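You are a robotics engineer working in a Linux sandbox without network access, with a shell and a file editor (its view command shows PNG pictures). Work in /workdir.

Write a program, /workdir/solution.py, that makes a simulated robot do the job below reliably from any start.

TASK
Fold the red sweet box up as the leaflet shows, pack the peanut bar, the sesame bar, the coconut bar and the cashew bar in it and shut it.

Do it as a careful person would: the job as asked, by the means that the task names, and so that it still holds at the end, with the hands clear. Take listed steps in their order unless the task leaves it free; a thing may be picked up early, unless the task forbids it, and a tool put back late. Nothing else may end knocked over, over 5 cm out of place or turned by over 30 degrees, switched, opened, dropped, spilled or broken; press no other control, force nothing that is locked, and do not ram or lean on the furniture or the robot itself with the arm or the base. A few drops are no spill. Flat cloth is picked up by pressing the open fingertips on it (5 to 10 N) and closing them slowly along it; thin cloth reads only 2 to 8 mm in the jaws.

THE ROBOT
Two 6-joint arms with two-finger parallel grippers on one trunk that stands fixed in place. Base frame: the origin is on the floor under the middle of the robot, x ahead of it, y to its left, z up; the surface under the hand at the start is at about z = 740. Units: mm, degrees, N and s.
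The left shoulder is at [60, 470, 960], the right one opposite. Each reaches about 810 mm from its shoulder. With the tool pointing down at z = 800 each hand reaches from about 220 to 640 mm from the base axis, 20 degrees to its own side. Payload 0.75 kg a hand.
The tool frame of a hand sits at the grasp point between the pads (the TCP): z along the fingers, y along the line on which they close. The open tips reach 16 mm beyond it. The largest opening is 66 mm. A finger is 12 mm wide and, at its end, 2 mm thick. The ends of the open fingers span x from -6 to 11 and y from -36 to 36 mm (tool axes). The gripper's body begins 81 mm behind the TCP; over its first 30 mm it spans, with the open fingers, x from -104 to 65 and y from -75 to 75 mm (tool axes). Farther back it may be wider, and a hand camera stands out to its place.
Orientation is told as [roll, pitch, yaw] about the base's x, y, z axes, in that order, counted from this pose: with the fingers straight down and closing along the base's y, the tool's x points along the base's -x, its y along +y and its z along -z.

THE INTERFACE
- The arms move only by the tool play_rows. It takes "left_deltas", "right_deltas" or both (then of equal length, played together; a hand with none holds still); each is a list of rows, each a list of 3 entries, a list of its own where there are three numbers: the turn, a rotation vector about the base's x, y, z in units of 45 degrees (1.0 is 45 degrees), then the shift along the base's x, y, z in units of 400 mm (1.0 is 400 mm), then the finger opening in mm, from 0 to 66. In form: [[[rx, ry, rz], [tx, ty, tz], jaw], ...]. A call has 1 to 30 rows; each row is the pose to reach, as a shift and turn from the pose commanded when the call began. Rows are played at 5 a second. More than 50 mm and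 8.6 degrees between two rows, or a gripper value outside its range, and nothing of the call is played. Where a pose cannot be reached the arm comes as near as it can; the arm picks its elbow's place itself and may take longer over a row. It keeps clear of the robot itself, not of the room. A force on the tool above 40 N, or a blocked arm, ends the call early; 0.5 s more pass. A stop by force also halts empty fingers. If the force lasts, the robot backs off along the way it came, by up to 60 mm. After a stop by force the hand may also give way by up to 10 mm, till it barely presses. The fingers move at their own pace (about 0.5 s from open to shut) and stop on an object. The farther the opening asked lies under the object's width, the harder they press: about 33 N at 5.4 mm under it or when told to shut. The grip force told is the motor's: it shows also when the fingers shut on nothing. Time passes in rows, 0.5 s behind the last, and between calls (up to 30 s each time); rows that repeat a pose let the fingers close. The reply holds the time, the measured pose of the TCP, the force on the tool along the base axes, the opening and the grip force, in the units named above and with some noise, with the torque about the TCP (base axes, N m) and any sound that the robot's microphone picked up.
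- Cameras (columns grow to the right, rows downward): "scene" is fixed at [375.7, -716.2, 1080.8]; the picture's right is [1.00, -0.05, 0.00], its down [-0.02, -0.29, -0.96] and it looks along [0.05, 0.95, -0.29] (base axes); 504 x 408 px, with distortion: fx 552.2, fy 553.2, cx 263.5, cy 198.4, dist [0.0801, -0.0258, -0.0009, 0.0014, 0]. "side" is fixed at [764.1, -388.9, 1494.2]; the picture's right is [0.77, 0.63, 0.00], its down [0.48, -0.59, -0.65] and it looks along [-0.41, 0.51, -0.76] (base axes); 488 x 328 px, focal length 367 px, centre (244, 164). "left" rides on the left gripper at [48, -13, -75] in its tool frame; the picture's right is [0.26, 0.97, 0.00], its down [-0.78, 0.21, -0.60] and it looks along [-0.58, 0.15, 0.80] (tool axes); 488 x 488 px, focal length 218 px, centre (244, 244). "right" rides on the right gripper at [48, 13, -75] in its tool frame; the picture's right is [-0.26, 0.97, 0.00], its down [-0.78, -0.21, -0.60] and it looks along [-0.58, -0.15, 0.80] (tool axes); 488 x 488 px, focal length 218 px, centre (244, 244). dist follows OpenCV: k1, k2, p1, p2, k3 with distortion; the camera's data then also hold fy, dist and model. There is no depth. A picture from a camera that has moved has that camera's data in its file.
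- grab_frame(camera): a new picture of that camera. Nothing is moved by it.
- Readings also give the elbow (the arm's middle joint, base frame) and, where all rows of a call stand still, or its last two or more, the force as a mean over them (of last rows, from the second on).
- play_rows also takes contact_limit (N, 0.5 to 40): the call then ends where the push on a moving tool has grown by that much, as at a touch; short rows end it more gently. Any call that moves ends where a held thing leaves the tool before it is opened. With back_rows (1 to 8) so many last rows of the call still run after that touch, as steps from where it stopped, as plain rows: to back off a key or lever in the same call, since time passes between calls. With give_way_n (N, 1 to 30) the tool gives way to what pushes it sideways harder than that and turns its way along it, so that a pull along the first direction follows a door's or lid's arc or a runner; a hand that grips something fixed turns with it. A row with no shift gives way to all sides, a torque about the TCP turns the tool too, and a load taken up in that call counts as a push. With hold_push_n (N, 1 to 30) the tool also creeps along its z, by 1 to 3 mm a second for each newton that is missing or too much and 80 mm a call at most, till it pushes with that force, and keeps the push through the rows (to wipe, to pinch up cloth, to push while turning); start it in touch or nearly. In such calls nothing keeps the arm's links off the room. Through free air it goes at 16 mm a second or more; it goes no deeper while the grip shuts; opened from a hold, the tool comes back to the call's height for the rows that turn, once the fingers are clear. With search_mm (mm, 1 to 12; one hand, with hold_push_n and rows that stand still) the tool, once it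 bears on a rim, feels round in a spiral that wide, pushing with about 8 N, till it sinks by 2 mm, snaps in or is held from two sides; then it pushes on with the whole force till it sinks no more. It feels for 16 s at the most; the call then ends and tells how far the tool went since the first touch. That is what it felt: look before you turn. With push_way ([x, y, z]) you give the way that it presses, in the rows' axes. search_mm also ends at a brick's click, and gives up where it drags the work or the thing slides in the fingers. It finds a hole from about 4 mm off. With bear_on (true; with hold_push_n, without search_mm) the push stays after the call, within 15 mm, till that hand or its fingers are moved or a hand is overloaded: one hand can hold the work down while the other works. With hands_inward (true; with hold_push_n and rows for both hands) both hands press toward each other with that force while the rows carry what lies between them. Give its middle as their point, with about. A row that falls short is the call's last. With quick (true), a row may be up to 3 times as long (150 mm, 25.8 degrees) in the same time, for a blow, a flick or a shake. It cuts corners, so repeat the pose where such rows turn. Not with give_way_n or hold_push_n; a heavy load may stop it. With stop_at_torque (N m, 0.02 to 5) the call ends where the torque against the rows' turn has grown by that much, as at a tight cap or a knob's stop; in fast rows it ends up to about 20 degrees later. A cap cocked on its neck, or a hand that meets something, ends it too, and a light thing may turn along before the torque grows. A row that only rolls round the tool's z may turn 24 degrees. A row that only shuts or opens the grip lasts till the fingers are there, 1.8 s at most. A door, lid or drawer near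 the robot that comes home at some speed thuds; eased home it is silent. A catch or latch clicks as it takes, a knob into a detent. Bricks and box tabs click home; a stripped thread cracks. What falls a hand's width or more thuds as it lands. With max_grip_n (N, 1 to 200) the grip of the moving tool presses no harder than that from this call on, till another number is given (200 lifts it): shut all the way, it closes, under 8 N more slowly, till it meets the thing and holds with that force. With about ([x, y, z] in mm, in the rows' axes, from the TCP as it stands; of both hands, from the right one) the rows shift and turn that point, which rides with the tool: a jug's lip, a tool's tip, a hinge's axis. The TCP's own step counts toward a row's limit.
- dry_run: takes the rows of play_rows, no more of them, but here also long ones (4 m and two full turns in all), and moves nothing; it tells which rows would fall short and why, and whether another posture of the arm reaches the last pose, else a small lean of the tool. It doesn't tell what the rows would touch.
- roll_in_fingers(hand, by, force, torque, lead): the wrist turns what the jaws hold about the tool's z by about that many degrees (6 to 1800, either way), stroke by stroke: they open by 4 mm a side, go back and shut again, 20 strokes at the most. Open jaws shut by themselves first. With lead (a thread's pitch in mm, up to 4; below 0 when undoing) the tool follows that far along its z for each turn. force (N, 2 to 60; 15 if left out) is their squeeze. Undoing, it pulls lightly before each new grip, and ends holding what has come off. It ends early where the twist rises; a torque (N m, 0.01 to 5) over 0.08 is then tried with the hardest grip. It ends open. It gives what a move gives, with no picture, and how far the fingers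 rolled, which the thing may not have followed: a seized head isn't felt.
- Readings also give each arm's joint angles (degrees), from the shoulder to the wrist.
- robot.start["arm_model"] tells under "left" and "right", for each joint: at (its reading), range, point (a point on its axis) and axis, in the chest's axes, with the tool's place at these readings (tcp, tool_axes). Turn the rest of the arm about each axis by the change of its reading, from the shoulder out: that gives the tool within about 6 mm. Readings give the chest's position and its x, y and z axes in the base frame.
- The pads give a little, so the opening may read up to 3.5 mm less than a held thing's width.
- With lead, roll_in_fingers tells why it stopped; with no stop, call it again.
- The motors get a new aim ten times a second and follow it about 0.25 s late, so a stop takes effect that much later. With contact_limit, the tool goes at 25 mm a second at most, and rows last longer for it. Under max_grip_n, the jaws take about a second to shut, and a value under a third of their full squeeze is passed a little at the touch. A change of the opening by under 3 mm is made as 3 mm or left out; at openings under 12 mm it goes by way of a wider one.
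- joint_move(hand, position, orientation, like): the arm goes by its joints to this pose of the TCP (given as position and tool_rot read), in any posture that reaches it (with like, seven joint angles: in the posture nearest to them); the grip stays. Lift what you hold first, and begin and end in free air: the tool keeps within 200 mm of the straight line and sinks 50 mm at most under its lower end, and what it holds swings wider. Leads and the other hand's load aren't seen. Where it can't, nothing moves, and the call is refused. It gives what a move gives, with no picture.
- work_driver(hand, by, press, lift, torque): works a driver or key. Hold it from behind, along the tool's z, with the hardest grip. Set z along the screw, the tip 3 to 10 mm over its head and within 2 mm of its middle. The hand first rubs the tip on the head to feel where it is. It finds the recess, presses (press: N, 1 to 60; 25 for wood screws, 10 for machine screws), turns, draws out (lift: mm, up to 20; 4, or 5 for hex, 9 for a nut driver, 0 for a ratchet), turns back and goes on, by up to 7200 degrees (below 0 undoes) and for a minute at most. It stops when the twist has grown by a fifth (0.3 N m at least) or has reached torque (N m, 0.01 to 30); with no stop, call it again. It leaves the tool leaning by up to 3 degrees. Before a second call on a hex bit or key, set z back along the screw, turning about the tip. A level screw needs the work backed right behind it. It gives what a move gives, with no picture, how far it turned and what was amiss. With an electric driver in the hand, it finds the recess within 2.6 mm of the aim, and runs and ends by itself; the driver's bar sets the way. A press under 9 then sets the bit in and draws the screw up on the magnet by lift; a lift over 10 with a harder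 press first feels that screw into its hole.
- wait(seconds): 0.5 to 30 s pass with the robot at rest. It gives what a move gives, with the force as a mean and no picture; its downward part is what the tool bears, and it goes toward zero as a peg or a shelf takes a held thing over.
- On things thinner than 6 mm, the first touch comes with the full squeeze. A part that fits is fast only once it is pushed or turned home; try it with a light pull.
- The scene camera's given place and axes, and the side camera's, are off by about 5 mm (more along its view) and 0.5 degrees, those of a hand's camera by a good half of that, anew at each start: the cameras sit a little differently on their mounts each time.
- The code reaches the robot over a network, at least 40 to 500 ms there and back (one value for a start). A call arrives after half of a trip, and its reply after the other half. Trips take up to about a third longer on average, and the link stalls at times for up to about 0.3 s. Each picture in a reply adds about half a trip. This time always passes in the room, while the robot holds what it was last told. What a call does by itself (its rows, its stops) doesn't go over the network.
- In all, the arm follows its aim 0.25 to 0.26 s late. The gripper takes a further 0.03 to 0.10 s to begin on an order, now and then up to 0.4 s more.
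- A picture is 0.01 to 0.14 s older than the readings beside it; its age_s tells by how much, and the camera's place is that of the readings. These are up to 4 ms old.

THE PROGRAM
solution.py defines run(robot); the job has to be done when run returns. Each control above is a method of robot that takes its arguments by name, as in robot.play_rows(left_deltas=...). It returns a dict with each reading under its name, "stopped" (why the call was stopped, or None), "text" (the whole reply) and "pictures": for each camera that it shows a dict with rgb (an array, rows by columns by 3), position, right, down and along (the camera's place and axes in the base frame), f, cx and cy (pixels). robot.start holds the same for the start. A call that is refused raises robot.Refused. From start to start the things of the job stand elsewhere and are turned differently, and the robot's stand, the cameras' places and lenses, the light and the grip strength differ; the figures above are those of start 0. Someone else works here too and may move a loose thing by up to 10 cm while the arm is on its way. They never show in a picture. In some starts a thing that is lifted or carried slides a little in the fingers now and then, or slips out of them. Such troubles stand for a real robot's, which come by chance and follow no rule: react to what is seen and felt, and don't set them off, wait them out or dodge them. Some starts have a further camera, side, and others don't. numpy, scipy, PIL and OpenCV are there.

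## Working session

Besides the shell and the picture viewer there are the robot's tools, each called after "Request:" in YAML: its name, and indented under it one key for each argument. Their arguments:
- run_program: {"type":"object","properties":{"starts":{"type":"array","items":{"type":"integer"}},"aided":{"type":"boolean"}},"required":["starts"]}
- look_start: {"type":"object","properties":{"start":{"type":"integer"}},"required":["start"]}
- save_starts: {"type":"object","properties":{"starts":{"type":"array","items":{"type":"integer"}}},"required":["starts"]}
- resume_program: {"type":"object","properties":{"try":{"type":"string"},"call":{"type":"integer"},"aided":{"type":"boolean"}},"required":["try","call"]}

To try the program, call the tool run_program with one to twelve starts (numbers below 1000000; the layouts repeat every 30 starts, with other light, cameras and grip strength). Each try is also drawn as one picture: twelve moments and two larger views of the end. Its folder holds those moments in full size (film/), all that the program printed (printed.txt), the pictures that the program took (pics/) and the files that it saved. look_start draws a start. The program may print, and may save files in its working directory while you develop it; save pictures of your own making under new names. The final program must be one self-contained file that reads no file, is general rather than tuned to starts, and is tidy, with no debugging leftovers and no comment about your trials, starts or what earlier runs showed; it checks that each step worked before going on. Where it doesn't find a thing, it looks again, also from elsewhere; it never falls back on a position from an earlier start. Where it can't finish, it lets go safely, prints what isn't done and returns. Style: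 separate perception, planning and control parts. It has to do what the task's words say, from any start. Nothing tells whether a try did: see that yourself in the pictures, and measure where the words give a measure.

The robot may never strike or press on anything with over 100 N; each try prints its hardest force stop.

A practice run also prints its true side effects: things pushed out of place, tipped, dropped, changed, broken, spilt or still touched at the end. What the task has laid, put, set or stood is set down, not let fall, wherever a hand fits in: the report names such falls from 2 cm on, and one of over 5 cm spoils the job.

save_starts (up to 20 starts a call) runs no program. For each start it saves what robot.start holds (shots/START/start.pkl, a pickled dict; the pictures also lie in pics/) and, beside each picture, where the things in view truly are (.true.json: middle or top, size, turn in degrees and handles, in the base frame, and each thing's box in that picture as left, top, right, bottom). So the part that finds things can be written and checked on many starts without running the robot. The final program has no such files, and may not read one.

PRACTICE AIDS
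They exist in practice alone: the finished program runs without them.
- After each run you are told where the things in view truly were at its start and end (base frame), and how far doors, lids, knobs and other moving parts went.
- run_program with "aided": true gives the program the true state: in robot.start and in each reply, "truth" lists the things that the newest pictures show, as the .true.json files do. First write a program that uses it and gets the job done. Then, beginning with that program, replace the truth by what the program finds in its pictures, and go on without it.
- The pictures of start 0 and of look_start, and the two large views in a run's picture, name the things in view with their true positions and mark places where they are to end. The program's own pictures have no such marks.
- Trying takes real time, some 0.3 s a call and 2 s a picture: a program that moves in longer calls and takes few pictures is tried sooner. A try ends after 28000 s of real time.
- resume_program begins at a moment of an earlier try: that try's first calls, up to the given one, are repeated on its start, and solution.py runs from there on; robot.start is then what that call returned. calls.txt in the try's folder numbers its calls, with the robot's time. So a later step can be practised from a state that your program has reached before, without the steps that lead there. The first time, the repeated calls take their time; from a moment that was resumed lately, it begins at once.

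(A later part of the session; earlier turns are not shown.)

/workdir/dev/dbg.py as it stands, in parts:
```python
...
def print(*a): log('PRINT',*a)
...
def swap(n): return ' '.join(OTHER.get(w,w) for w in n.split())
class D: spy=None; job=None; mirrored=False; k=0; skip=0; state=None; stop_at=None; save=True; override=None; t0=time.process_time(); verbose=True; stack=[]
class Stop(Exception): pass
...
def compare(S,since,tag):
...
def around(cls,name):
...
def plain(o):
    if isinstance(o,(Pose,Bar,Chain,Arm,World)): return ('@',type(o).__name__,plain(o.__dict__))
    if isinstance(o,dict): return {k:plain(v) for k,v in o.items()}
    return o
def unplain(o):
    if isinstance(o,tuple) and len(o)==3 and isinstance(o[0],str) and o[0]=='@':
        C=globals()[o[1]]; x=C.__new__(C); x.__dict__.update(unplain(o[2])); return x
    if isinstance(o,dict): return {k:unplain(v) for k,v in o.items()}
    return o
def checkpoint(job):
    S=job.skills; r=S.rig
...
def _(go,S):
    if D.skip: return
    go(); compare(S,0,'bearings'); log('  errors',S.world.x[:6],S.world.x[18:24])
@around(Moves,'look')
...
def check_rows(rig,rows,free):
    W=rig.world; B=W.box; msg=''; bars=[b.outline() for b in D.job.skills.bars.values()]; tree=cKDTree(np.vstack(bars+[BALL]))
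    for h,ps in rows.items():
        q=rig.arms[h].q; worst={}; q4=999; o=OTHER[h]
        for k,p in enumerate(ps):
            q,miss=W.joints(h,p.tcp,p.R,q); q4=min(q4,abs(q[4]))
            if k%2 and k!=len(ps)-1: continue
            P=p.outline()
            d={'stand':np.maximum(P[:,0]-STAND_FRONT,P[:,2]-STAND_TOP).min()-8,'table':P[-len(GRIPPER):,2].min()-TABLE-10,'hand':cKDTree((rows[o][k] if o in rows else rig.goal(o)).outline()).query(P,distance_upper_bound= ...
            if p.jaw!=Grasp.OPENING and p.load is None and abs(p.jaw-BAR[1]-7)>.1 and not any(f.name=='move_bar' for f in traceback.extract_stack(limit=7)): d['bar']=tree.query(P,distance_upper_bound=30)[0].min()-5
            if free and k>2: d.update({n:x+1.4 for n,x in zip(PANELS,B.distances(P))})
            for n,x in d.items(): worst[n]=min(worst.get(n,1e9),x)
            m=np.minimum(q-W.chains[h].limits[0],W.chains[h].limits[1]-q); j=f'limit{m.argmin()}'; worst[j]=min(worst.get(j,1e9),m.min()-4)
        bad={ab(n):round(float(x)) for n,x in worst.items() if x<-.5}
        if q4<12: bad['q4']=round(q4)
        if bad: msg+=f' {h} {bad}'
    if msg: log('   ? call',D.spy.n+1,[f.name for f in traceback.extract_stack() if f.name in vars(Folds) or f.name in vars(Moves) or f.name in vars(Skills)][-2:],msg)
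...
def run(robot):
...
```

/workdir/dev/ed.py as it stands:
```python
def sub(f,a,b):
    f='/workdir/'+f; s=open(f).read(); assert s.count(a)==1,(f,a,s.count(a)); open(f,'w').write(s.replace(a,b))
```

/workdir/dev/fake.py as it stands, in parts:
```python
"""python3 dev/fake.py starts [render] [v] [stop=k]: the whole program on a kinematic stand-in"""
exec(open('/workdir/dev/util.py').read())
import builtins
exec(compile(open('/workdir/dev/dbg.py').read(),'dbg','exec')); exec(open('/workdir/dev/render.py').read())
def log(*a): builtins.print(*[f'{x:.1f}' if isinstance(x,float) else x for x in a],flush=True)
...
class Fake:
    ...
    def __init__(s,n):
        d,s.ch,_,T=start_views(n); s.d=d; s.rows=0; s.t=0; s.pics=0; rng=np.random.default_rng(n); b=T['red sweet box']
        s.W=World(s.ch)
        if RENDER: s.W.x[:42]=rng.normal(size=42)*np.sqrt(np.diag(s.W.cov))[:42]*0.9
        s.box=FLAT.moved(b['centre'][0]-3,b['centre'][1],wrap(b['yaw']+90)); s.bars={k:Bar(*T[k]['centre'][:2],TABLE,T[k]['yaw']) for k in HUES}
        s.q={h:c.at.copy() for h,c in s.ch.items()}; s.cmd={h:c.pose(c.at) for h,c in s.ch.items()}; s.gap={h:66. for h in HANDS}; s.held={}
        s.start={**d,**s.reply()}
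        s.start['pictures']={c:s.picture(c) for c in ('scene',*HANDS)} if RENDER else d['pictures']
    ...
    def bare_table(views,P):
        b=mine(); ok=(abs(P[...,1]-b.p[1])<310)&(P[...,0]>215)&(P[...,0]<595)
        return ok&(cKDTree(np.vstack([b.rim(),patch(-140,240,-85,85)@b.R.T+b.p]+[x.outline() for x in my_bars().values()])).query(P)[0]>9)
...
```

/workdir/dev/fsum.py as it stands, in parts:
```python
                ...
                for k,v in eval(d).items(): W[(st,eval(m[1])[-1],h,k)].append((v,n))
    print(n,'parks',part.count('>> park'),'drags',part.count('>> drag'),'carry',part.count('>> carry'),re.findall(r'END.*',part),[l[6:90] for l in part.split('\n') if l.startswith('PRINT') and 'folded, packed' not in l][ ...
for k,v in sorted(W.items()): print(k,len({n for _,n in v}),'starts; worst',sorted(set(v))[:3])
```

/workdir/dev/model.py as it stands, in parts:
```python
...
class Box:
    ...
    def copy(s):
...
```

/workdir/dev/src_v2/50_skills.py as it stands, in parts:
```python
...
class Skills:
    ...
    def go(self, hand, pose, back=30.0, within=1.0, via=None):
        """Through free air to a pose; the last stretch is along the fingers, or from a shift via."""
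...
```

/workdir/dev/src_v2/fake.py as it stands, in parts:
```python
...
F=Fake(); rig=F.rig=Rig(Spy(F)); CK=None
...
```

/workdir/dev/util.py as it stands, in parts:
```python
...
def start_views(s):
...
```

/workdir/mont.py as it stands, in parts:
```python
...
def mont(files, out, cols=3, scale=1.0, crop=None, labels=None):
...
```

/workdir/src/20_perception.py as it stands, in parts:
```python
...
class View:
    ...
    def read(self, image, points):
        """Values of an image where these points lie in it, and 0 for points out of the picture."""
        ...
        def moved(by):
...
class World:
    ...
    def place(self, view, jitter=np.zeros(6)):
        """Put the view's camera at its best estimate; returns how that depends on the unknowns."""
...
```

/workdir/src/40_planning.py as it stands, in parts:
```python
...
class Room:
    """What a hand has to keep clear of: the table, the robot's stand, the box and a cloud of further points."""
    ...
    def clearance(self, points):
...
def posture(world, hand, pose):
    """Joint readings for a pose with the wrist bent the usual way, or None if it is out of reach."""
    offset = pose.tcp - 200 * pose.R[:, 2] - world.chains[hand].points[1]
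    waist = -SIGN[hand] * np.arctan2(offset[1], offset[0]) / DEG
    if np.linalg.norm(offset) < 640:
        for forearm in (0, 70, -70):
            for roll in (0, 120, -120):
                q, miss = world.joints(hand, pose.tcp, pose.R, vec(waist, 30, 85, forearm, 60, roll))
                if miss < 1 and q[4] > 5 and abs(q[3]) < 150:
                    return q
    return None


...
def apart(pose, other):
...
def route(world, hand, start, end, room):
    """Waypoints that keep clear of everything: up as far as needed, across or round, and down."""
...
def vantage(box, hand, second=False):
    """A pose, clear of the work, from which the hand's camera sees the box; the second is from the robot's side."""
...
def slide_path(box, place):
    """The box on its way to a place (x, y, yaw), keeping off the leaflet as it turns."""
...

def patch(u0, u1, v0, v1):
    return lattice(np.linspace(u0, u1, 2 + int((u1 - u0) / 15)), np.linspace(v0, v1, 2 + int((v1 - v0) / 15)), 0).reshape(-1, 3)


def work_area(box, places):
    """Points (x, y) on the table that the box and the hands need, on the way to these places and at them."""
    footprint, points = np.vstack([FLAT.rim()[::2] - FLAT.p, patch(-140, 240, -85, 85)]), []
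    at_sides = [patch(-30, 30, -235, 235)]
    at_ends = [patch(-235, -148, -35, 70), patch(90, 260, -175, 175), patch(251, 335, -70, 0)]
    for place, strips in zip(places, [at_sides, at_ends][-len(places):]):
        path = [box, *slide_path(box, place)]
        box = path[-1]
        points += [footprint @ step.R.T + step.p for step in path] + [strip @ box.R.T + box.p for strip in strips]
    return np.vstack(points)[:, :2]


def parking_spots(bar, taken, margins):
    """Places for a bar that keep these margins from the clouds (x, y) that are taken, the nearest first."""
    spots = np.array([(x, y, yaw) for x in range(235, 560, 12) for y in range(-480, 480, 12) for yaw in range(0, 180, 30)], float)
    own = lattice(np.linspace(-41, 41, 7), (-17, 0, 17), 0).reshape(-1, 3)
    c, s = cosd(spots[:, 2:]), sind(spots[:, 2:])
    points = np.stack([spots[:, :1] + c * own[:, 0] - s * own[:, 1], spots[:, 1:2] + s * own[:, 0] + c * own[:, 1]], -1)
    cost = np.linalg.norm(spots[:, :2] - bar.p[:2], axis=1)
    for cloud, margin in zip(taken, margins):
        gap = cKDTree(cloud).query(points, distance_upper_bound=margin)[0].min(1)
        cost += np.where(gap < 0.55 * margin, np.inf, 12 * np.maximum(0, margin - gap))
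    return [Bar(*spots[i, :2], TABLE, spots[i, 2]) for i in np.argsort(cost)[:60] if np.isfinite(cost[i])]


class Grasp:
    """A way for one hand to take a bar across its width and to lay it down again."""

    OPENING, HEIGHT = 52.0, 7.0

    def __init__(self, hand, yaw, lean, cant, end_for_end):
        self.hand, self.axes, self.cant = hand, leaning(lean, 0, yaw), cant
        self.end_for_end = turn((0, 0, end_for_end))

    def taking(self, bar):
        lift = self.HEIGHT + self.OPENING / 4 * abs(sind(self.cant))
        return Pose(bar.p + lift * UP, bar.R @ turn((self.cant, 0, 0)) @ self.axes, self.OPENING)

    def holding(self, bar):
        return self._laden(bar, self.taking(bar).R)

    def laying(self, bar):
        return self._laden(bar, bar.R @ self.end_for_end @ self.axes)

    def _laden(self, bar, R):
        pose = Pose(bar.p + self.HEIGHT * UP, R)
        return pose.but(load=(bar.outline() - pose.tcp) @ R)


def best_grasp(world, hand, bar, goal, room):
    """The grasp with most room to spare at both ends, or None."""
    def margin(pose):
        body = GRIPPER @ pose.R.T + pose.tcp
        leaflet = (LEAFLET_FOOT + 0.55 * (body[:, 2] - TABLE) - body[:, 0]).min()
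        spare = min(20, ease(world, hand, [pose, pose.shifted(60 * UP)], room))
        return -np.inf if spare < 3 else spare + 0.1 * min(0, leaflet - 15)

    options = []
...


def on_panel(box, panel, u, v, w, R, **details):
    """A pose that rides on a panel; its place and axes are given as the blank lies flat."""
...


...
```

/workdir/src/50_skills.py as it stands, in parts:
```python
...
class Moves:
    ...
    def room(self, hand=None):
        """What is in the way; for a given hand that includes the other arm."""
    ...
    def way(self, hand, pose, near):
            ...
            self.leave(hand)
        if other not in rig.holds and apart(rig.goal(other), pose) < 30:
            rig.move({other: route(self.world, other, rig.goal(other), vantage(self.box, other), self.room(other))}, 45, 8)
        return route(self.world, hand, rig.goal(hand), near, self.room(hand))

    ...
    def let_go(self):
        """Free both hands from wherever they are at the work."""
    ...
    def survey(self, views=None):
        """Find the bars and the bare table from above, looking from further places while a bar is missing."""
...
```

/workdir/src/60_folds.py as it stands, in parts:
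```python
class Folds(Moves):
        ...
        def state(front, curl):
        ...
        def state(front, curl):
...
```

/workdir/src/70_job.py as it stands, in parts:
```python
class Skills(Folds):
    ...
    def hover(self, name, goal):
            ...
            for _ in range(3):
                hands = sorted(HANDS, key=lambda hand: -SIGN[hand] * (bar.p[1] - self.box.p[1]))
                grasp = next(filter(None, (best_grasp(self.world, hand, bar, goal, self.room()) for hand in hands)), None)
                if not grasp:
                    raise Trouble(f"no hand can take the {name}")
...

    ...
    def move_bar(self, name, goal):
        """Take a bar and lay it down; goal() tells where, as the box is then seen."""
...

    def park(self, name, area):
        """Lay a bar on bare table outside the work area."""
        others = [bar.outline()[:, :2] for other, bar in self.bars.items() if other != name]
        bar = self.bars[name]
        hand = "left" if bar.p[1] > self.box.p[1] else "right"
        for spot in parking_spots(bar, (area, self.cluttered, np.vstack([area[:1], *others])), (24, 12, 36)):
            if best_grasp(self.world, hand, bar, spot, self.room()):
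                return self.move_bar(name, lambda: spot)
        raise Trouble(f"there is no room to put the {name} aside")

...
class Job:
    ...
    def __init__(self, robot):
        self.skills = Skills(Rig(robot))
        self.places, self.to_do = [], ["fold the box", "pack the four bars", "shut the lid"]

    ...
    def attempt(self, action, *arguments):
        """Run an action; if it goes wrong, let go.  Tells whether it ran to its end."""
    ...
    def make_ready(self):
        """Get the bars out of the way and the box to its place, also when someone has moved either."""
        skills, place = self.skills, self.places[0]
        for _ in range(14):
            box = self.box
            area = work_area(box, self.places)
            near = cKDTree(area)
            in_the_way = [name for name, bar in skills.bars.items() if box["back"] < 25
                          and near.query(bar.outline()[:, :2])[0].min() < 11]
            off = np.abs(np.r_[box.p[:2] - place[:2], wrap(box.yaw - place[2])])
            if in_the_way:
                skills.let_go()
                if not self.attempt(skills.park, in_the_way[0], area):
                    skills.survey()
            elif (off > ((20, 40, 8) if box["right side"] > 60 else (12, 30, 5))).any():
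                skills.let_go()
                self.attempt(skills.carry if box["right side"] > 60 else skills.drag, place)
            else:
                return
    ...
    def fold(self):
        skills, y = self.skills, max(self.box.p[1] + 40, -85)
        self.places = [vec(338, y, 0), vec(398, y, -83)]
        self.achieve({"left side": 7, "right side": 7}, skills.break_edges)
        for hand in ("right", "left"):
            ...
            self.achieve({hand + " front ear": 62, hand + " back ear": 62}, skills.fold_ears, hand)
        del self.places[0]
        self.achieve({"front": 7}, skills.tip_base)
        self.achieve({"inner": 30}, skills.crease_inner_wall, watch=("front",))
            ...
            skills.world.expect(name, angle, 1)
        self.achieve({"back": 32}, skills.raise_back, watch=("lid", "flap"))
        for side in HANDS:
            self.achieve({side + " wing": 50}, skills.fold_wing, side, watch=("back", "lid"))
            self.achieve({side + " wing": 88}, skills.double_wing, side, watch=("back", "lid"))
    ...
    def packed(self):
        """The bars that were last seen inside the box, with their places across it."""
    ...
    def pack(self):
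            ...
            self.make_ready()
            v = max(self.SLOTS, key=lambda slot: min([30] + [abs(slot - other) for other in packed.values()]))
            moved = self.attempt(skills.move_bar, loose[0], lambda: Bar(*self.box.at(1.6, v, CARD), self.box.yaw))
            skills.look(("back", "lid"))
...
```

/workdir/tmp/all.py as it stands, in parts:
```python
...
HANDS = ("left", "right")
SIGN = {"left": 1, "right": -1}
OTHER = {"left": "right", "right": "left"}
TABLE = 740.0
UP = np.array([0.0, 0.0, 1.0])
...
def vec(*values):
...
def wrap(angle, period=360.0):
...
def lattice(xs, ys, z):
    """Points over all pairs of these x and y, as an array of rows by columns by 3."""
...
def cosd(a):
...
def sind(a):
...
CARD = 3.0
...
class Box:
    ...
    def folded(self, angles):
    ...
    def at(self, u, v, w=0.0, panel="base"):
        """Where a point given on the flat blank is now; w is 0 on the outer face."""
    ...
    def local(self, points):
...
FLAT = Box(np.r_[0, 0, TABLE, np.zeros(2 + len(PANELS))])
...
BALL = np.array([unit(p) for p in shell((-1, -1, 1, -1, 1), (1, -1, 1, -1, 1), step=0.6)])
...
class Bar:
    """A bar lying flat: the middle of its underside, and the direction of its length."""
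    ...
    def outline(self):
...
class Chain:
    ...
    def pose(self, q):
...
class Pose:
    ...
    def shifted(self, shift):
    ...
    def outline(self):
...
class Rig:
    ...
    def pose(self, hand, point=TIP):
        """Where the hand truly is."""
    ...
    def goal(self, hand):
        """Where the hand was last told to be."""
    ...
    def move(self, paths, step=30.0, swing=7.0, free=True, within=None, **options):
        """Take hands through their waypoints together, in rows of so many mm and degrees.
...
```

```bash
cd /workdir && python3 - <<'EOF'
exec(open('dev/ed.py').read())
s=open('src/40_planning.py').read()
a=s.index('def patch('); b=s.index('class Grasp')
s=s[:a]+'''def patch(u0, u1, v0, v1):
    return lattice(*(np.linspace(a, b, 2 + int((b - a) / 15)) for a, b in ((u0, u1), (v0, v1))), 0).reshape(-1, 3)


class Station:
    """A place (x, y, yaw) where both arms reach well for some of the steps, and the table needed there."""

    def __init__(self, place, leeway, angles, body, *hands):
        self.place, self.leeway = vec(*place), vec(*leeway)
        self.box = FLAT.folded(angles).moved(*place)
        rim = self.box.local(self.box.rim())
        self.footprint = np.vstack([rim[rim[:, 2] < 25][::2], patch(*body)])
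        self.hands = np.vstack([patch(*strip) for strip in (body, *hands)])

    def holds(self, box):
        return (np.abs(wrap(box.state[[0, 1, 5]] - self.place, vec(1e4, 1e4, 360))) <= self.leeway).all()


def stations(box):
    """For the sides and ears; for the front and back walls; for the lid and the packing."""
    sides = {hand + part: 85 for hand in HANDS for part in (" side", " front ear", " back ear")}
    walls = {**sides, "front": 90, "top": 90, "inner": 90, "back": 45}
    return [Station((338, np.clip(box.p[1], -42, 0), 0), (12, 16, 5), {}, (-140, 240, -85, 85), (-25, 25, -200, 200)),
            Station((376, 25, -83), (10, 10, 5), sides, (-140, 240, -85, 85), (-210, -148, -25, 60), (251, 305, -65, -5)),
            Station((340, -10, -83), (14, 12, 5), walls, (-60, 90, -100, 100))]


def work_area(box, stations):
    """Points (x, y) on the table that the box and the hands need, on the way to these stations and at them."""
    points = []
    for station in stations:
        points += [station.footprint @ step.R.T + step.p for step in (box, *slide_path(box, station.place))]
        box = station.box
        points.append(station.hands @ box.R.T + box.p)
    return np.vstack(points)[:, :2]


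def parking_spots(bar, taken, margins):
    """Various places for a bar that keep these margins from the clouds (x, y) that are taken, the nearest first."""
    spots = np.mgrid[232:570:8, -480:480:8, 0:180:30].reshape(3, -1).T.astype(float)
    own = lattice(np.linspace(-41, 41, 7), (-17, 0, 17), 0).reshape(-1, 3)
    c, s = cosd(spots[:, 2:]), sind(spots[:, 2:])
    points = spots[:, None, :2] + np.stack([c * own[:, 0] - s * own[:, 1], s * own[:, 0] + c * own[:, 1]], -1)
    cost, found = np.linalg.norm(spots[:, :2] - bar.p[:2], axis=1), {}
    for cloud, margin in zip(taken, margins):
        gap = cKDTree(cloud).query(points, distance_upper_bound=margin)[0].min(1)
        cost += np.where(gap < 0.55 * margin, np.inf, 12 * np.maximum(0, margin - gap))
    for x, y, yaw in spots[np.argsort(cost)[:np.isfinite(cost).sum()]]:
        found.setdefault((x // 40, y // 40, yaw // 90), Bar(x, y, TABLE, yaw))
    return list(found.values())[:40]


def slot(box, v):
    """A bar that lies in the box from front to back, so far to the left."""
    return Bar(*box.at(1.6, v, CARD), box.yaw)


'''+s[b:]
open('src/40_planning.py','w').write(s)
sub('src/70_job.py','''    def park(self, name, area):
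        """Lay a bar on bare table outside the work area."""
        others = [bar.outline()[:, :2] for other, bar in self.bars.items() if other != name]
        bar = self.bars[name]
        hand = "left" if bar.p[1] > self.box.p[1] else "right"
        for spot in parking_spots(bar, (area, self.cluttered, np.vstack([area[:1], *others])), (24, 12, 36)):
            if best_grasp(self.world, hand, bar, spot, self.room()):
                return self.move_bar(name, lambda: spot)
''','''    def park(self, name, area, later):
        """Lay a bar on bare table outside the work area, from where it can be packed in the box as that is later."""
        bar, others = self.bars[name], np.vstack([BALL, *(b.outline() for n, b in self.bars.items() if n != name)])
        for spot in parking_spots(bar, (area, self.cluttered, others[:, :2]), (22, 12, 34)):
            if (choose_grasp(self.world, bar, spot, self.room())
                    and choose_grasp(self.world, spot, slot(later, 0), Room(later, others))):
                return self.move_bar(name, lambda: spot)
''')
sub('src/70_job.py','''                hands = sorted(HANDS, key=lambda hand: -SIGN[hand] * (bar.p[1] - self.box.p[1]))
                grasp = next(filter(None, (best_grasp(self.world, hand, bar, goal, self.room()) for hand in hands)), None)
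''','''                grasp = choose_grasp(self.world, bar, goal, self.room())
''')
sub('src/40_planning.py','''def on_panel(''','''def choose_grasp(world, bar, goal, room):
    """A grasp by the nearer hand, else by the other one, else None."""
    hands = sorted(HANDS, key=lambda hand: -SIGN[hand] * (bar.p[1] + goal.p[1]))
    return next(filter(None, (best_grasp(world, hand, bar, goal, room) for hand in hands)), None)


def on_panel(''')
sub('src/70_job.py','''        skills, place = self.skills, self.places[0]
        for _ in range(14):
            box = self.box
            area = work_area(box, self.places)
            near = cKDTree(area)
            in_the_way = [name for name, bar in skills.bars.items() if box["back"] < 25
                          and near.query(bar.outline()[:, :2])[0].min() < 11]
            off = np.abs(np.r_[box.p[:2] - place[:2], wrap(box.yaw - place[2])])
            if in_the_way:
                skills.let_go()
                if not self.attempt(skills.park, in_the_way[0], area):
                    skills.survey()
            elif (off > ((20, 40, 8) if box["right side"] > 60 else (12, 30, 5))).any():
                skills.let_go()
                self.attempt(skills.carry if box["right side"] > 60 else skills.drag, place)
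''','''        skills, station = self.skills, self.stations[0]
        for _ in range(14):
            area = work_area(self.box, self.stations)
            near = cKDTree(area)
            in_the_way = [name for name, bar in skills.bars.items() if len(self.stations) > 1
                          and near.query(bar.outline()[:, :2])[0].min() < 10]
            if in_the_way:
                skills.let_go()
                if not self.attempt(skills.park, in_the_way[0], area, self.stations[-1].box):
                    skills.survey()
            elif not station.holds(self.box):
                skills.let_go()
                self.attempt(skills.carry if self.box["right side"] > 60 else skills.drag, station.place)
''')
sub('src/70_job.py','''        skills, y = self.skills, max(self.box.p[1] + 40, -85)
        self.places = [vec(338, y, 0), vec(398, y, -83)]
''','''        skills, self.stations = self.skills, stations(self.box)
''')
sub('src/70_job.py','        del self.places[0]\n','        del self.stations[0]\n')
sub('src/70_job.py','''watch=("lid", "flap"))
''','''watch=("lid", "flap"))
        del self.stations[0]
''')
sub('src/70_job.py','self.places, self.to_do = [],','self.stations, self.to_do = [],')
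sub('src/70_job.py','lambda: Bar(*self.box.at(1.6, v, CARD), self.box.yaw))','lambda: slot(self.box, v))')
sub('src/70_job.py','key=lambda slot: min([30] + [abs(slot - other) for other in packed.values()]))','key=lambda v: min([30] + [abs(v - other) for other in packed.values()]))')
sub('dev/dbg.py','(Pose,Bar,Chain,Arm,World)','(Pose,Bar,Chain,Arm,World,Station,Box)')
sub('dev/dbg.py','''    if isinstance(o,dict): return {k:plain(v) for k,v in o.items()}
''','''    if isinstance(o,dict): return {k:plain(v) for k,v in o.items()}
    if isinstance(o,list): return [plain(v) for v in o]
''')
sub('dev/dbg.py','''    if isinstance(o,dict): return {k:unplain(v) for k,v in o.items()}
''','''    if isinstance(o,dict): return {k:unplain(v) for k,v in o.items()}
    if isinstance(o,list): return [unplain(v) for v in o]
''')
sub('dev/fake.py','ok=(abs(P[...,1]-b.p[1])<310)&(P[...,0]>215)&(P[...,0]<595)','ok=(abs(P[...,1]-F.y0*(-1 if D.mirrored else 1))<340)&(P[...,0]>200)&(P[...,0]<600)')
sub('dev/fake.py',"s.q={h:c.at.copy()","s.y0=s.box.p[1]; s.q={h:c.at.copy()")
sub('dev/fsum.py',"[l[6:90] for l in part.split('\\n') if l.startswith('PRINT') and 'folded, packed' not in l][:3]","list(dict.fromkeys(l[6:90] for l in part.split('\\n') if l.startswith('PRINT') and 'folded, packed' not in l))[:2]")
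sub('dev/fsum.py',"    print(n,'parks'","    print(n,'p'")
EOF
cat > fk.sh <<'EOF'
#!/bin/bash
export OMP_NUM_THREADS=1 OPENBLAS_NUM_THREADS=1; cd /workdir
(python3 dev/fake.py $1 ${@:3} > tmp/f1.txt 2>&1 &  python3 dev/fake.py $2 ${@:3} > tmp/f2.txt 2>&1; wait); python3 dev/fsum.py tmp/f1.txt tmp/f2.txt
EOF
chmod +x fk.sh; ./fk.sh $(seq -s, 0 14) $(seq -s, 15 29)
```

```text
Still running in the background as job /tmp/bash_jobs.1000/2dee3463b8cc (pid 8935).
```

```bash
cd /workdir; J=/tmp/bash_jobs.1000/2dee3463b8cc; cat $J/rc 2>/dev/null; cat $J/stdout $J/stderr | cut -c1-200; ps aux | grep fake | head -5; grep -c '########' tmp/f1.txt tmp/f2.txt
```

```text
0
0 p 3 drags 1 carry 2 ['END n=547 t=1186 cpu=25'] [] 
1 p 2 drags 1 carry 2 ['END n=529 t=1151 cpu=23'] [] 
2 p 2 drags 1 carry 2 ['END n=527 t=1146 cpu=24'] [] 
3 p 3 drags 1 carry 2 ['END n=547 t=1185 cpu=24'] [] 
4 p 2 drags 1 carry 2 ['END n=530 t=1156 cpu=23'] [] 
5 p 3 drags 1 carry 2 ['END n=545 t=1171 cpu=27'] [] 
6 p 2 drags 1 carry 2 ['END n=529 t=1156 cpu=23'] [] 
7 p 3 drags 1 carry 2 ['END n=548 t=1188 cpu=25'] [] 
8 p 2 drags 2 carry 2 ['END n=547 t=1182 cpu=23'] [] 
9 p 2 drags 1 carry 2 ['END n=528 t=1153 cpu=27'] [] 
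10 p 1 drags 3 carry 2 ['END n=545 t=1177 cpu=23'] [] 
11 p 2 drags 1 carry 2 ['END n=529 t=1152 cpu=22'] [] 
12 p 2 drags 1 carry 2 ['END n=529 t=1149 cpu=22'] [] 
13 p 2 drags 1 carry 2 ['END n=528 t=1146 cpu=20'] [] 
14 p 2 drags 1 carry 2 ['END n=530 t=1145 cpu=22'] [] 
15 p 1 drags 1 carry 2 ['END n=511 t=1119 cpu=24'] [] 
16 p 2 drags 1 carry 2 ['END n=530 t=1159 cpu=24'] [] 
17 p 3 drags 1 carry 2 ['END n=548 t=1186 cpu=27'] [] 
18 p 2 drags 1 carry 2 ['END n=529 t=1148 cpu=23'] [] 
19 p 2 drags 1 carry 2 ['END n=529 t=1148 cpu=22'] [] 
20 p 3 drags 1 carry 2 ['END n=546 t=1173 cpu=24'] [] 
21 p 14 drags 0 carry 0 ['END n=249 t=369 cpu=325'] ['Trouble in park: there is no room to put the cashew bar aside', 'Giving up, because the box cannot be brought to a place where it can be folded. N
22 p 3 drags 1 carry 2 ['END n=545 t=1170 cpu=27'] [] 
23 p 2 drags 1 carry 2 ['END n=528 t=1149 cpu=23'] [] 
24 p 3 drags 1 carry 2 ['END n=547 t=1179 cpu=29'] [] 
25 p 2 drags 1 carry 2 ['END n=528 t=1146 cpu=23'] [] 
26 p 2 drags 1 carry 2 ['END n=528 t=1145 cpu=23'] [] 
27 p 2 drags 1 carry 2 ['END n=528 t=1144 cpu=25'] [] 
28 p 3 drags 1 carry 2 ['END n=547 t=1190 cpu=25'] [] 
29 p 2 drags 1 carry 2 ['END n=528 t=1147 cpu=22'] [] 
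('move_bar', 'move_bar', 'left', 'leaflet') 1 starts; worst [(-32, '12'), (-7, '12')]
('move_bar', 'move_bar', 'right', 'leaflet') 4 starts; worst [(-23, '10'), (-14, '29'), (-8, '29')]
('move_bar', 'move_bar', 'right', 'stand') 2 starts; worst [(-6, '27'), (-1, '11'), (-1, '27')]
('move_bar', 'travel', 'left', 'leaflet') 1 starts; worst [(-5, '12')]
('move_bar', 'travel', 'right', 'stand') 1 starts; worst [(-1, '11')]
('park', 'follow', 'right', 'stand') 1 starts; worst [(-1, '27')]
('park', 'lay_down', 'right', 'stand') 1 starts; worst [(-1, '27')]
('park', 'move_bar', 'right', 'hand') 2 starts; worst [(-14, '24'), (-14, '9')]
('park', 'travel', 'right', 'hand') 2 starts; worst [(-14, '24'), (-14, '9')]
agent     8971  0.0  0.0   4320  2636 ?        S    10:02   0:00 grep fake
tmp/f1.txt:15
tmp/f2.txt:15
```

```bash
cd /workdir && rm -f tmp/*.png; python3 - <<'EOF'
exec(open('/workdir/dev/util.py').read())
ims=[];labs=[]
for s in (10,12,29,22,18,0):
    d,ch,vs,T=start_views(s); ims.append(d['pictures']['side']['rgb']); labs.append(str(s))
mont(ims,'/workdir/tmp/a.png',3,labels=labs)
EOF
```

```text
(no output)
```

View /workdir/tmp/a.png

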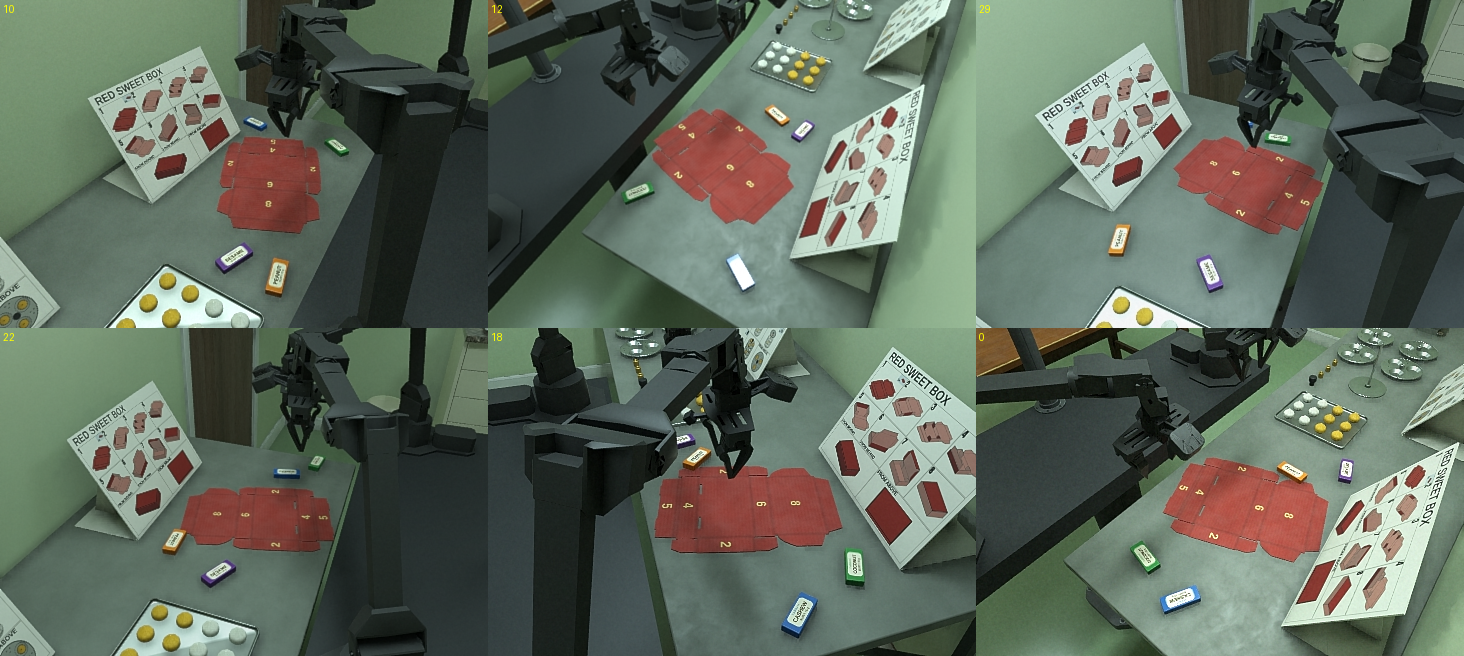

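```bash
cd /workdir && python3 - <<'EOF'
exec(open('dev/ed.py').read())
sub('src/40_planning.py','if np.linalg.norm(offset) < 640:','if np.linalg.norm(offset) < 615:')
sub('src/40_planning.py','''    hands = sorted(HANDS, key=lambda hand: -SIGN[hand] * (bar.p[1] + goal.p[1]))
    return next(filter(None, (best_grasp(world, hand, bar, goal, room) for hand in hands)), None)
''','''    far = {hand: max(np.linalg.norm((end.p - world.chains[hand].points[1])[:2]) for end in (bar, goal)) for hand in HANDS}
    hands = sorted((hand for hand in HANDS if far[hand] < 655), key=far.get)
    return next(filter(None, (best_grasp(world, hand, bar, goal, room) for hand in hands)), None)
''')
sub('src/40_planning.py','return list(found.values())[:40]','return list(found.values())')
sub('src/70_job.py','''        for spot in parking_spots(bar, (area, self.cluttered, others[:, :2]), (22, 12, 34)):
            if (choose_grasp(self.world, bar, spot, self.room())
                    and choose_grasp(self.world, spot, slot(later, 0), Room(later, others))):
                return self.move_bar(name, lambda: spot)
''','''        hands = [hand for hand in HANDS if best_grasp(self.world, hand, bar, bar, self.room())]
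        spots = [spot for spot in parking_spots(bar, (area, self.cluttered, others[:, :2]), (22, 12, 34))
                 if any(SIGN[hand] * spot.p[1] > -100 for hand in hands)]
        for spot in spots[:20]:
            if (choose_grasp(self.world, bar, spot, self.room())
                    and choose_grasp(self.world, spot, slot(later, 0), Room(later, others))):
                return self.move_bar(name, lambda: spot)
        between_hands = Bar(310, 0, TABLE + CARD, 90)
        if len(hands) == 1 and self.box["right side"] < 20 and Room(FLAT, others).clearance(between_hands.outline() + UP) > 3:
            return self.move_bar(name, lambda: between_hands)
''')
sub('src/70_job.py',"Room(FLAT, others).clearance(between_hands.outline() + UP) > 3","cKDTree(others).query(between_hands.outline())[0].min() > 20")
sub('src/50_skills.py','''        if other not in rig.holds and apart(rig.goal(other), pose) < 30:
            rig.move({other: route(self.world, other, rig.goal(other), vantage(self.box, other), self.room(other))}, 45, 8)
''','''        if other not in rig.holds:
            aside = vantage(self.box, other)
            aside = max((aside, aside.shifted(vec(0, SIGN[other] * 120, 60))), key=lambda p: min(70, apart(p, pose)))
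            if apart(rig.goal(other), pose) < min(60, apart(aside, pose) - 5):
                rig.move({other: route(self.world, other, rig.goal(other), aside, self.room(other))}, 45, 8)
''')
sub('dev/dbg.py',"'leaflet':(605+0.55*(P[:,2]-TABLE)-P[:,0]).min()","'leaflet':np.maximum(612+0.55*(P[:,2]-TABLE)-P[:,0],abs(P[:,1]-D.y0)-190).min()")
sub('dev/dbg.py',"    go(); compare(S,0,'bearings')","    go(); D.y0=S.box.p[1]; compare(S,0,'bearings')")
sub('dev/dbg.py',"stack=[]","y0=0")
EOF
sed -i 's/^export OMP/export OMP/' fk.sh; ./fk.sh 21,9,24,27 11,10,12,28
```

```text
21 p 2 drags 1 carry 2 ['END n=533 t=1169 cpu=24'] [] 
9 p 2 drags 1 carry 2 ['END n=531 t=1161 cpu=26'] [] 
24 p 3 drags 1 carry 2 ['END n=548 t=1182 cpu=30'] [] 
27 p 2 drags 1 carry 2 ['END n=530 t=1149 cpu=25'] [] 
11 p 2 drags 1 carry 2 ['END n=531 t=1158 cpu=23'] [] 
10 p 1 drags 3 carry 2 ['END n=547 t=1182 cpu=23'] [] 
12 p 2 drags 1 carry 2 ['END n=531 t=1154 cpu=23'] [] 
28 p 3 drags 1 carry 2 ['END n=549 t=1195 cpu=25'] [] 
('move_bar', 'move_bar', 'right', 'leaflet') 1 starts; worst [(-16, '10')]
('move_bar', 'move_bar', 'right', 'stand') 2 starts; worst [(-6, '27'), (-1, '11'), (-1, '27')]
('move_bar', 'travel', 'right', 'stand') 1 starts; worst [(-1, '11')]
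('park', 'follow', 'right', 'stand') 1 starts; worst [(-1, '27')]
('park', 'lay_down', 'right', 'stand') 1 starts; worst [(-1, '27')]
('park', 'move_bar', 'right', 'hand') 2 starts; worst [(-15, '9'), (-14, '24')]
('park', 'travel', 'right', 'hand') 2 starts; worst [(-15, '9'), (-14, '24')]
```

```bash
cd /workdir && python3 - <<'EOF'
exec(open('dev/ed.py').read())
sub('src/40_planning.py','def best_grasp(world, hand, bar, goal, room):','def best_grasp(world, hand, bar, goal, room, least=3.0):')
sub('src/40_planning.py','return -np.inf if spare < 3 else','return -np.inf if spare < least else')
sub('src/40_planning.py','def choose_grasp(world, bar, goal, room):','def choose_grasp(world, bar, goal, room, least=3.0):')
sub('src/40_planning.py','(best_grasp(world, hand, bar, goal, room) for hand in hands)','(best_grasp(world, hand, bar, goal, room, least) for hand in hands)')
sub('src/70_job.py','slot(later, 0), Room(later, others))):','slot(later, 0), Room(later, others), 10)):')
EOF
grep -n -B12 -A3 "'hand'" tmp/f1.txt | cut -c1-220 | sed -n 1,24p; grep -n -B3 -A3 "stand" tmp/f1.txt | cut -c1-220 | head -30
```

```text
50-   laid cashew bar [319.3  14.2 743. ] 83 in box [ 1.6 21.   3. ]
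51-=== 17 shut_lid  n=495 t=1095 cpu=23
52-495 >> shut_lid 0
53-PRINT The box is folded, packed and shut.
54-END n=533 t=1169 cpu=24
55-rows 3354 pictures 189
56-######## start 9
57-mirrored True
58-25 survey {'pean': (487, -382, 740, -98), 'sesa': (329, -418, 740, 82), 'coco': (301, 80, 740, -129), 'cash': (527, 116, 740, -160)}
59-  errors [0. 0. 0. 0. 0. 0.] [0. 0. 0. 0. 0. 0.]
60-=== 1 break_edges  n=25 t=41 cpu=1
61-25 >> park coconut bar
62:   ? call 26 ['hover', 'travel']  right {'hand': -15}
63:   ? call 29 ['park', 'move_bar']  right {'hand': -15}
64:   ? call 30 ['park', 'move_bar']  right {'hand': -15}
65:   ? call 31 ['park', 'move_bar']  right {'hand': -15}
66:   ? call 32 ['move_bar', 'travel']  right {'hand': -15}
67-   laid coconut bar [520. 264. 740.] 150 in box [ 55.6 187.1   0. ]
68-44 >> park cashew bar
69-   laid cashew bar [ 544. -128.  740.] -150 in box [ 310.6 -111.5    0. ]
--
114-END n=531 t=1161 cpu=26
115-rows 3319 pictures 188
116-######## start 24
181-  errors [0. 0. 0. 0. 0. 0.] [0. 0. 0. 0. 0. 0.]
182-=== 1 break_edges  n=25 t=40 cpu=1
183-25 >> park coconut bar
184:   ? call 37 ['lay_down', 'follow']  right {'stand': -1}
185:   ? call 38 ['move_bar', 'lay_down']  right {'stand': -1}
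186-   laid coconut bar [ 232. -232.  740.] 90 in box [-142.2 -206.2    0. ]
187-45 >> park cashew bar
188-   laid cashew bar [ 456. -296.  740.] -150 in box [  72.3 -297.     0. ]
--
224-441 >> move_bar sesame bar
225-   laid sesame bar [278.7 -19.1 743. ] 97 in box [  1.6 -62.    3. ]
226-458 >> move_bar coconut bar
227:   ? call 462 ['move_bar']  right {'stand': -6}
228:   ? call 463 ['move_bar']  right {'stand': -1}
229-   laid coconut bar [361.  -9. 743.] 97 in box [ 1.6 21.   3. ]
230-475 >> move_bar cashew bar
231-   laid cashew bar [319.3 -14.2 743. ] -83 in box [  1.6 -21.    3. ]
```

```bash
cd /workdir && cat > tmp/q.py <<'EOF'
import sys; sys.argv=['','','stop=2']; src=open('/workdir/dev/fake.py').read().split('for n in map(int')[0]; exec(src)
@around(Moves,'way')
def _(go,S,hand,pose,near):
    if 24<D.spy.n<34:
        o=OTHER[hand]; a=vantage(S.box,o); log(hand,pose.at,pose.R[:,2],S.rig.goal(o).at,S.rig.goal(o).R[:,2],apart(S.rig.goal(o),pose),apart(a,pose),apart(a.shifted(vec(0,SIGN[o]*120,60)),pose))
    return go()
D.k=0; F=Fake(9); run(F)
EOF
python3 tmp/q.py | head -12
```

```text
mirrored True
25 survey {'pean': (487, -382, 740, -98), 'sesa': (329, -418, 740, 82), 'coco': (301, 80, 740, -129), 'cash': (527, 116, 740, -160)}
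  errors [0. 0. 0. 0. 0. 0.] [0. 0. 0. 0. 0. 0.]
=== 1 break_edges  n=25 t=41 cpu=1
25 >> park coconut bar
right [301.  80. 792.] [ 0.1  0.2 -1. ] [343.   2. 800.] [ 0.2 -0.7 -0.7] 0.7 1.0 2.8
   ? call 26 ['hover', 'travel']  right {'hand': -15}
   ? call 29 ['park', 'move_bar']  right {'hand': -15}
   ? call 30 ['park', 'move_bar']  right {'hand': -15}
   ? call 31 ['park', 'move_bar']  right {'hand': -15}
right [ 520. -264.  775.] [ 0.2  0.1 -1. ] [343.   2. 800.] [ 0.2 -0.7 -0.7] inf inf inf
   ? call 32 ['move_bar', 'travel']  right {'hand': -15}Traceback (most recent call last):
  File "dbg", line 148, in run
  File "/workdir/src/70_job.py", line 208, in run
    job.run()
    ~~~~~~~^^
  File "/workdir/src/70_job.py", line 196, in run
    part()
    ~~~~^^
  File "/workdir/src/70_job.py", line 148, in fold
    self.achieve({"left side": 7, "right side": 7}, skills.break_edges)
    ~~~~~~~~~~~~^^^^^^^^^^^^^^^^^^^^^^^^^^^^^^^^^^^^^^^^^^^^^^^^^^^^^^^
  File "dbg", line 61, in g
  File "dbg", line 89, in _
  File "dbg", line 87, in stage
  File "dbg", line 61, in <lambda>
  File "/workdir/src/70_job.py", line 118, in achieve
    self.make_ready()
    ~~~~~~~~~~~~~~~^^
  File "/workdir/src/70_job.py", line 136, in make_ready
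    if not self.attempt(skills.park, in_the_way[0], area, self.stations[-1].box):
           ~~~~~~~~~~~~^^^^^^^^^^^^^^^^^^^^^^^^^^^^^^^^^^^^^^^^^^^^^^^^^^^^^^^^^
  File "dbg", line 61, in g
  File "dbg", line 94, in _
  File "dbg", line 61, in <lambda>
  File "/workdir/src/70_job.py", line 102, in attempt
    action(*arguments)
    ~~~~~~^^^^^^^^^^^^
  File "/workdir/src/70_job.py", line 77, in park
    return self.move_bar(name, lambda: spot)
           ~~~~~~~~~~~~~^^^^^^^^^^^^^^^^^^^^
  File "/workdir/src/70_job.py", line 65, in move_bar
    self.lay_down(hand, place)
    ~~~~~~~~~~~~~^^^^^^^^^^^^^
  File "/workdir/src/70_job.py", line 32, in lay_down
    self.rig.move({hand: [opened] * 3 + [opened.shifted(60 * UP)]}, 20, max_grip_n=200)
    ~~~~~~~~~~~~~^^^^^^^^^^^^^^^^^^^^^^^^^^^^^^^^^^^^^^^^^^^^^^^^^^^^^^^^^^^^^^^^^^^^^^
  File "/workdir/src/30_control.py", line 193, in move
    self._run(paths, step, swing, free, options)
    ~~~~~~~~~^^^^^^^^^^^^^^^^^^^^^^^^^^^^^^^^^^^
  File "/workdir/src/30_control.py", line 210, in _run
    if self._play(rows, free, options):
       ~~~~~~~~~~^^^^^^^^^^^^^^^^^^^^^
  File "dbg", line 61, in g
  File "<string>", line 64, in _
  File "dbg", line 61, in <lambda>
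  File "/workdir/src/30_control.py", line 277, in _play
    if not self.call(self.robot.play_rows, **deltas, **options):
           ~~~~~~~~~^^^^^^^^^^^^^^^^^^^^^^^^^^^^^^^^^^^^^^^^^^^
  File "/workdir/src/30_control.py", line 298, in call
    self.reply = control(**arguments)
                 ~~~~~~~^^^^^^^^^^^^^
  File "/workdir/src/30_control.py", line 38, in play_rows
    return self._reflect(self.robot.play_rows(**options))
                         ~~~~~~~~~~~~~~~~~~~~^^^^^^^^^^^
  File "dbg", line 19, in f
  File "<string>", line 51, in play_rows
  File "<string>", line 5, in log
BrokenPipeError: [Errno 32] Broken pipe

During handling of the above exception, another exception occurred:

Traceback (most recent call last):
  File "/workdir/tmp/q.py", line 7, in <module>
    D.k=0; F=Fake(9); run(F)
                      ~~~^^^
  File "dbg", line 150, in run
  File "<string>", line 5, in log
BrokenPipeError: [Errno 32] Broken pipe
Exception ignored on flushing sys.stdout:
BrokenPipeError: [Errno 32] Broken pipe
```

```bash
cd /workdir && python3 - <<'EOF'
exec(open('dev/ed.py').read())
sub('src/50_skills.py','''        if other not in rig.holds:
            aside = vantage(self.box, other)
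            aside = max((aside, aside.shifted(vec(0, SIGN[other] * 120, 60))), key=lambda p: min(70, apart(p, pose)))
            if apart(rig.goal(other), pose) < min(60, apart(aside, pose) - 5):
                rig.move({other: route(self.world, other, rig.goal(other), aside, self.room(other))}, 45, 8)
''','''        if other not in rig.holds and apart(rig.goal(other), pose) < 45:
            aside = max((vantage(self.box, other).shifted(vec(0, SIGN[other] * y, 0)) for y in range(0, 330, 80)),
                        key=lambda place: min(60, apart(place, pose)))
            rig.move({other: route(self.world, other, rig.goal(other), aside, self.room(other))}, 45, 8)
''')
EOF
./fk.sh 9,27 24,21 && (python3 dev/fake.py 2 render > tmp/r1.txt 2>&1 & python3 dev/fake.py 9 render > tmp/r2.txt 2>&1; wait); cut -c1-190 tmp/r1.txt | grep -v '>>' | head -70; tail -4 tmp/r2.txt
```

```text
9 p 2 drags 1 carry 2 ['END n=530 t=1157 cpu=25'] [] 
27 p 2 drags 1 carry 2 ['END n=528 t=1145 cpu=24'] [] 
24 p 3 drags 1 carry 2 ['END n=549 t=1184 cpu=27'] [] 
21 p 2 drags 1 carry 2 ['END n=531 t=1164 cpu=22'] [] 
######## start 2
mirrored False
25 survey {'pean': (344, 247, 740, 74), 'sesa': (495, 203, 740, 85), 'coco': (284, -266, 740, 61), 'cash': (379, -291, 740, 51)}
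25 bearings  box(383,-26,-1)/(377,-21,-1) pean!9mm,-1deg,tiltNone sesa!9mm,0deg,tiltNone
  errors [ 1.5  0.7  0.4 -2.  -1.3  2.6] [-0.7 -0.7  0.7  0.4  0.6  1. ]
=== 1 break_edges  n=25 t=41 cpu=7
PRINT Trouble in park: the fingers missed the peanut bar
   ? call 31 ['let_go', 'leave']  left {'bar': -4}
40 survey {'pean': (321, 211, 740, 75), 'sesa': (477, 164, 740, 86), 'coco': (284, -266, 740, 61), 'cash': (379, -291, 740, 51)}
47 look m570  box(383,-25,-1)/(377,-21,-1) pean!7mm,1deg,tiltNone sesa!45mm,1deg,tiltNone
PRINT Trouble in park: the fingers missed the peanut bar
   ? call 53 ['let_go', 'leave']  left {'bar': -3}
62 survey {'pean': (320, 212, 740, 75), 'sesa': (476, 165, 740, 86), 'coco': (285, -265, 740, 61), 'cash': (379, -290, 740, 51)}
69 look m570  box(383,-25,-1)/(377,-21,-1) pean!8mm,-0deg,tiltNone sesa!45mm,1deg,tiltNone
PRINT Trouble in park: the fingers missed the peanut bar
   ? call 75 ['let_go', 'leave']  left {'bar': -4}
84 survey {'pean': (320, 212, 740, 75), 'sesa': (476, 165, 740, 86), 'coco': (285, -265, 740, 61), 'cash': (380, -290, 740, 51)}
91 look m570  box(384,-25,-1)/(377,-21,-1) pean!8mm,-1deg,tiltNone sesa!45mm,1deg,tiltNone coco!6mm,0deg,tiltNone
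PRINT Trouble in park: the fingers missed the peanut bar
   ? call 97 ['let_go', 'leave']  left {'bar': -4}
106 survey {'pean': (320, 213, 740, 74), 'sesa': (476, 166, 740, 86), 'coco': (285, -265, 740, 61), 'cash': (380, -290, 740, 51)}
113 look m573  box(384,-25,-1)/(377,-21,-1) pean!8mm,-2deg,tiltNone sesa!44mm,1deg,tiltNone coco!6mm,-0deg,tiltNone
PRINT Trouble in park: the fingers missed the peanut bar
   ? call 119 ['let_go', 'leave']  left {'bar': -4}
128 survey {'pean': (320, 213, 740, 74), 'sesa': (476, 166, 740, 86), 'coco': (285, -265, 740, 61), 'cash': (380, -289, 740, 51)}
135 look m571  box(384,-25,-1)/(377,-21,-1) pean!8mm,-2deg,tiltNone sesa!44mm,1deg,tiltNone
PRINT Trouble in park: the fingers missed the peanut bar
   ? call 141 ['let_go', 'leave']  left {'bar': -4}
150 survey {'pean': (320, 213, 740, 74), 'sesa': (476, 167, 740, 86), 'coco': (285, -264, 740, 61), 'cash': (380, -289, 740, 51)}
157 look m571  box(384,-25,-1)/(377,-21,-1) pean!8mm,-2deg,tiltNone sesa!44mm,1deg,tiltNone coco!6mm,0deg,tiltNone
PRINT Trouble in park: the fingers missed the peanut bar
   ? call 163 ['let_go', 'leave']  left {'bar': -3}
172 survey {'pean': (320, 213, 740, 75), 'sesa': (476, 167, 740, 86), 'coco': (285, -264, 740, 61), 'cash': (380, -289, 740, 51)}
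179 look m573  box(384,-25,-2)/(377,-21,-1) pean!8mm,-2deg,tiltNone sesa!43mm,1deg,tiltNone coco!6mm,1deg,tiltNone
PRINT Trouble in park: the fingers missed the peanut bar
   ? call 185 ['let_go', 'leave']  left {'bar': -3}
194 survey {'pean': (320, 213, 740, 74), 'sesa': (476, 168, 740, 86), 'coco': (286, -264, 740, 61), 'cash': (380, -289, 740, 51)}
201 look m575  box(384,-25,-2)/(377,-21,-1) pean!9mm,-3deg,tiltNone sesa!42mm,1deg,tiltNone coco!6mm,1deg,tiltNone
PRINT Trouble in park: the fingers missed the peanut bar
   ? call 207 ['let_go', 'leave']  left {'bar': -3}
216 survey {'pean': (320, 214, 740, 74), 'sesa': (476, 168, 740, 85), 'coco': (286, -265, 740, 61), 'cash': (380, -289, 740, 51)}
223 look m578  box(384,-25,-2)/(377,-21,-1) pean!9mm,-3deg,tiltNone sesa!42mm,1deg,tiltNone coco!6mm,0deg,tiltNone
PRINT Trouble in park: the fingers missed the peanut bar
   ? call 229 ['let_go', 'leave']  left {'bar': -4}
238 survey {'pean': (320, 214, 740, 74), 'sesa': (476, 169, 740, 86), 'coco': (286, -264, 740, 61), 'cash': (380, -290, 740, 51)}
245 look m583  box(384,-25,-2)/(377,-21,-1) pean!9mm,-4deg,tiltNone sesa!41mm,2deg,tiltNone coco!7mm,0deg,tiltNone
PRINT Trouble in park: the fingers missed the peanut bar
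   ? call 251 ['let_go', 'leave']  left {'bar': -4}
260 survey {'pean': (321, 214, 740, 75), 'sesa': (476, 169, 740, 85), 'coco': (286, -264, 740, 61), 'cash': (381, -290, 740, 51)}
267 look m585  box(385,-25,-2)/(377,-21,-1) pean!9mm,-3deg,tiltNone sesa!41mm,1deg,tiltNone coco!7mm,0deg,tiltNone
PRINT Trouble in park: the fingers missed the peanut bar
   ? call 273 ['let_go', 'leave']  left {'bar': -3}
282 survey {'pean': (320, 215, 740, 75), 'sesa': (476, 170, 740, 85), 'coco': (286, -265, 740, 61), 'cash': (381, -290, 740, 51)}
289 look m582  box(385,-25,-2)/(377,-21,-1) pean!9mm,-4deg,tiltNone sesa!40mm,1deg,tiltNone coco!7mm,0deg,tiltNone cash!6mm,0deg,tiltNone
PRINT Trouble in park: the fingers missed the peanut bar
   ? call 295 ['let_go', 'leave']  left {'bar': -3}
304 survey {'pean': (321, 215, 740, 75), 'sesa': (476, 170, 740, 86), 'coco': (286, -264, 740, 61), 'cash': (381, -290, 740, 51)}
311 look m586  box(385,-25,-2)/(377,-21,-1) pean!9mm,-4deg,tiltNone sesa!40mm,1deg,tiltNone coco!7mm,-0deg,tiltNone cash!6mm,0deg,tiltNone
PRINT Trouble in park: the fingers missed the peanut bar
   ? call 317 ['let_go', 'leave']  left {'bar': -3}
326 survey {'pean': (321, 215, 740, 75), 'sesa': (477, 171, 740, 85), 'coco': (286, -265, 740, 61), 'cash': (381, -290, 740, 51)}
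333 look m590  box(385,-25,-2)/(377,-21,-1) pean!9mm,-4deg,tiltNone sesa!39mm,1deg,tiltNone coco!7mm,0deg,tiltNone cash!6mm,-0deg,tiltNone
PRINT Giving up, because the box cannot be brought to a place where it can be folded. Not done: fold the box, pack the four bars, shut the lid.
END n=333 t=550 cpu=72
rows 1707 pictures 186
319 look+ m1038  front:18/17 ls:88/87 lfe:79/78 lbe:79/78 rs:87/87 rfe:80/80 rbe:80/80 box(375,25,-83)/(376,25,-83)
PRINT Giving up, because these creases do not stay folded: inner. Not done: fold the box, pack the four bars, shut the lid.
END n=319 t=651 cpu=80
rows 1950 pictures 152
```

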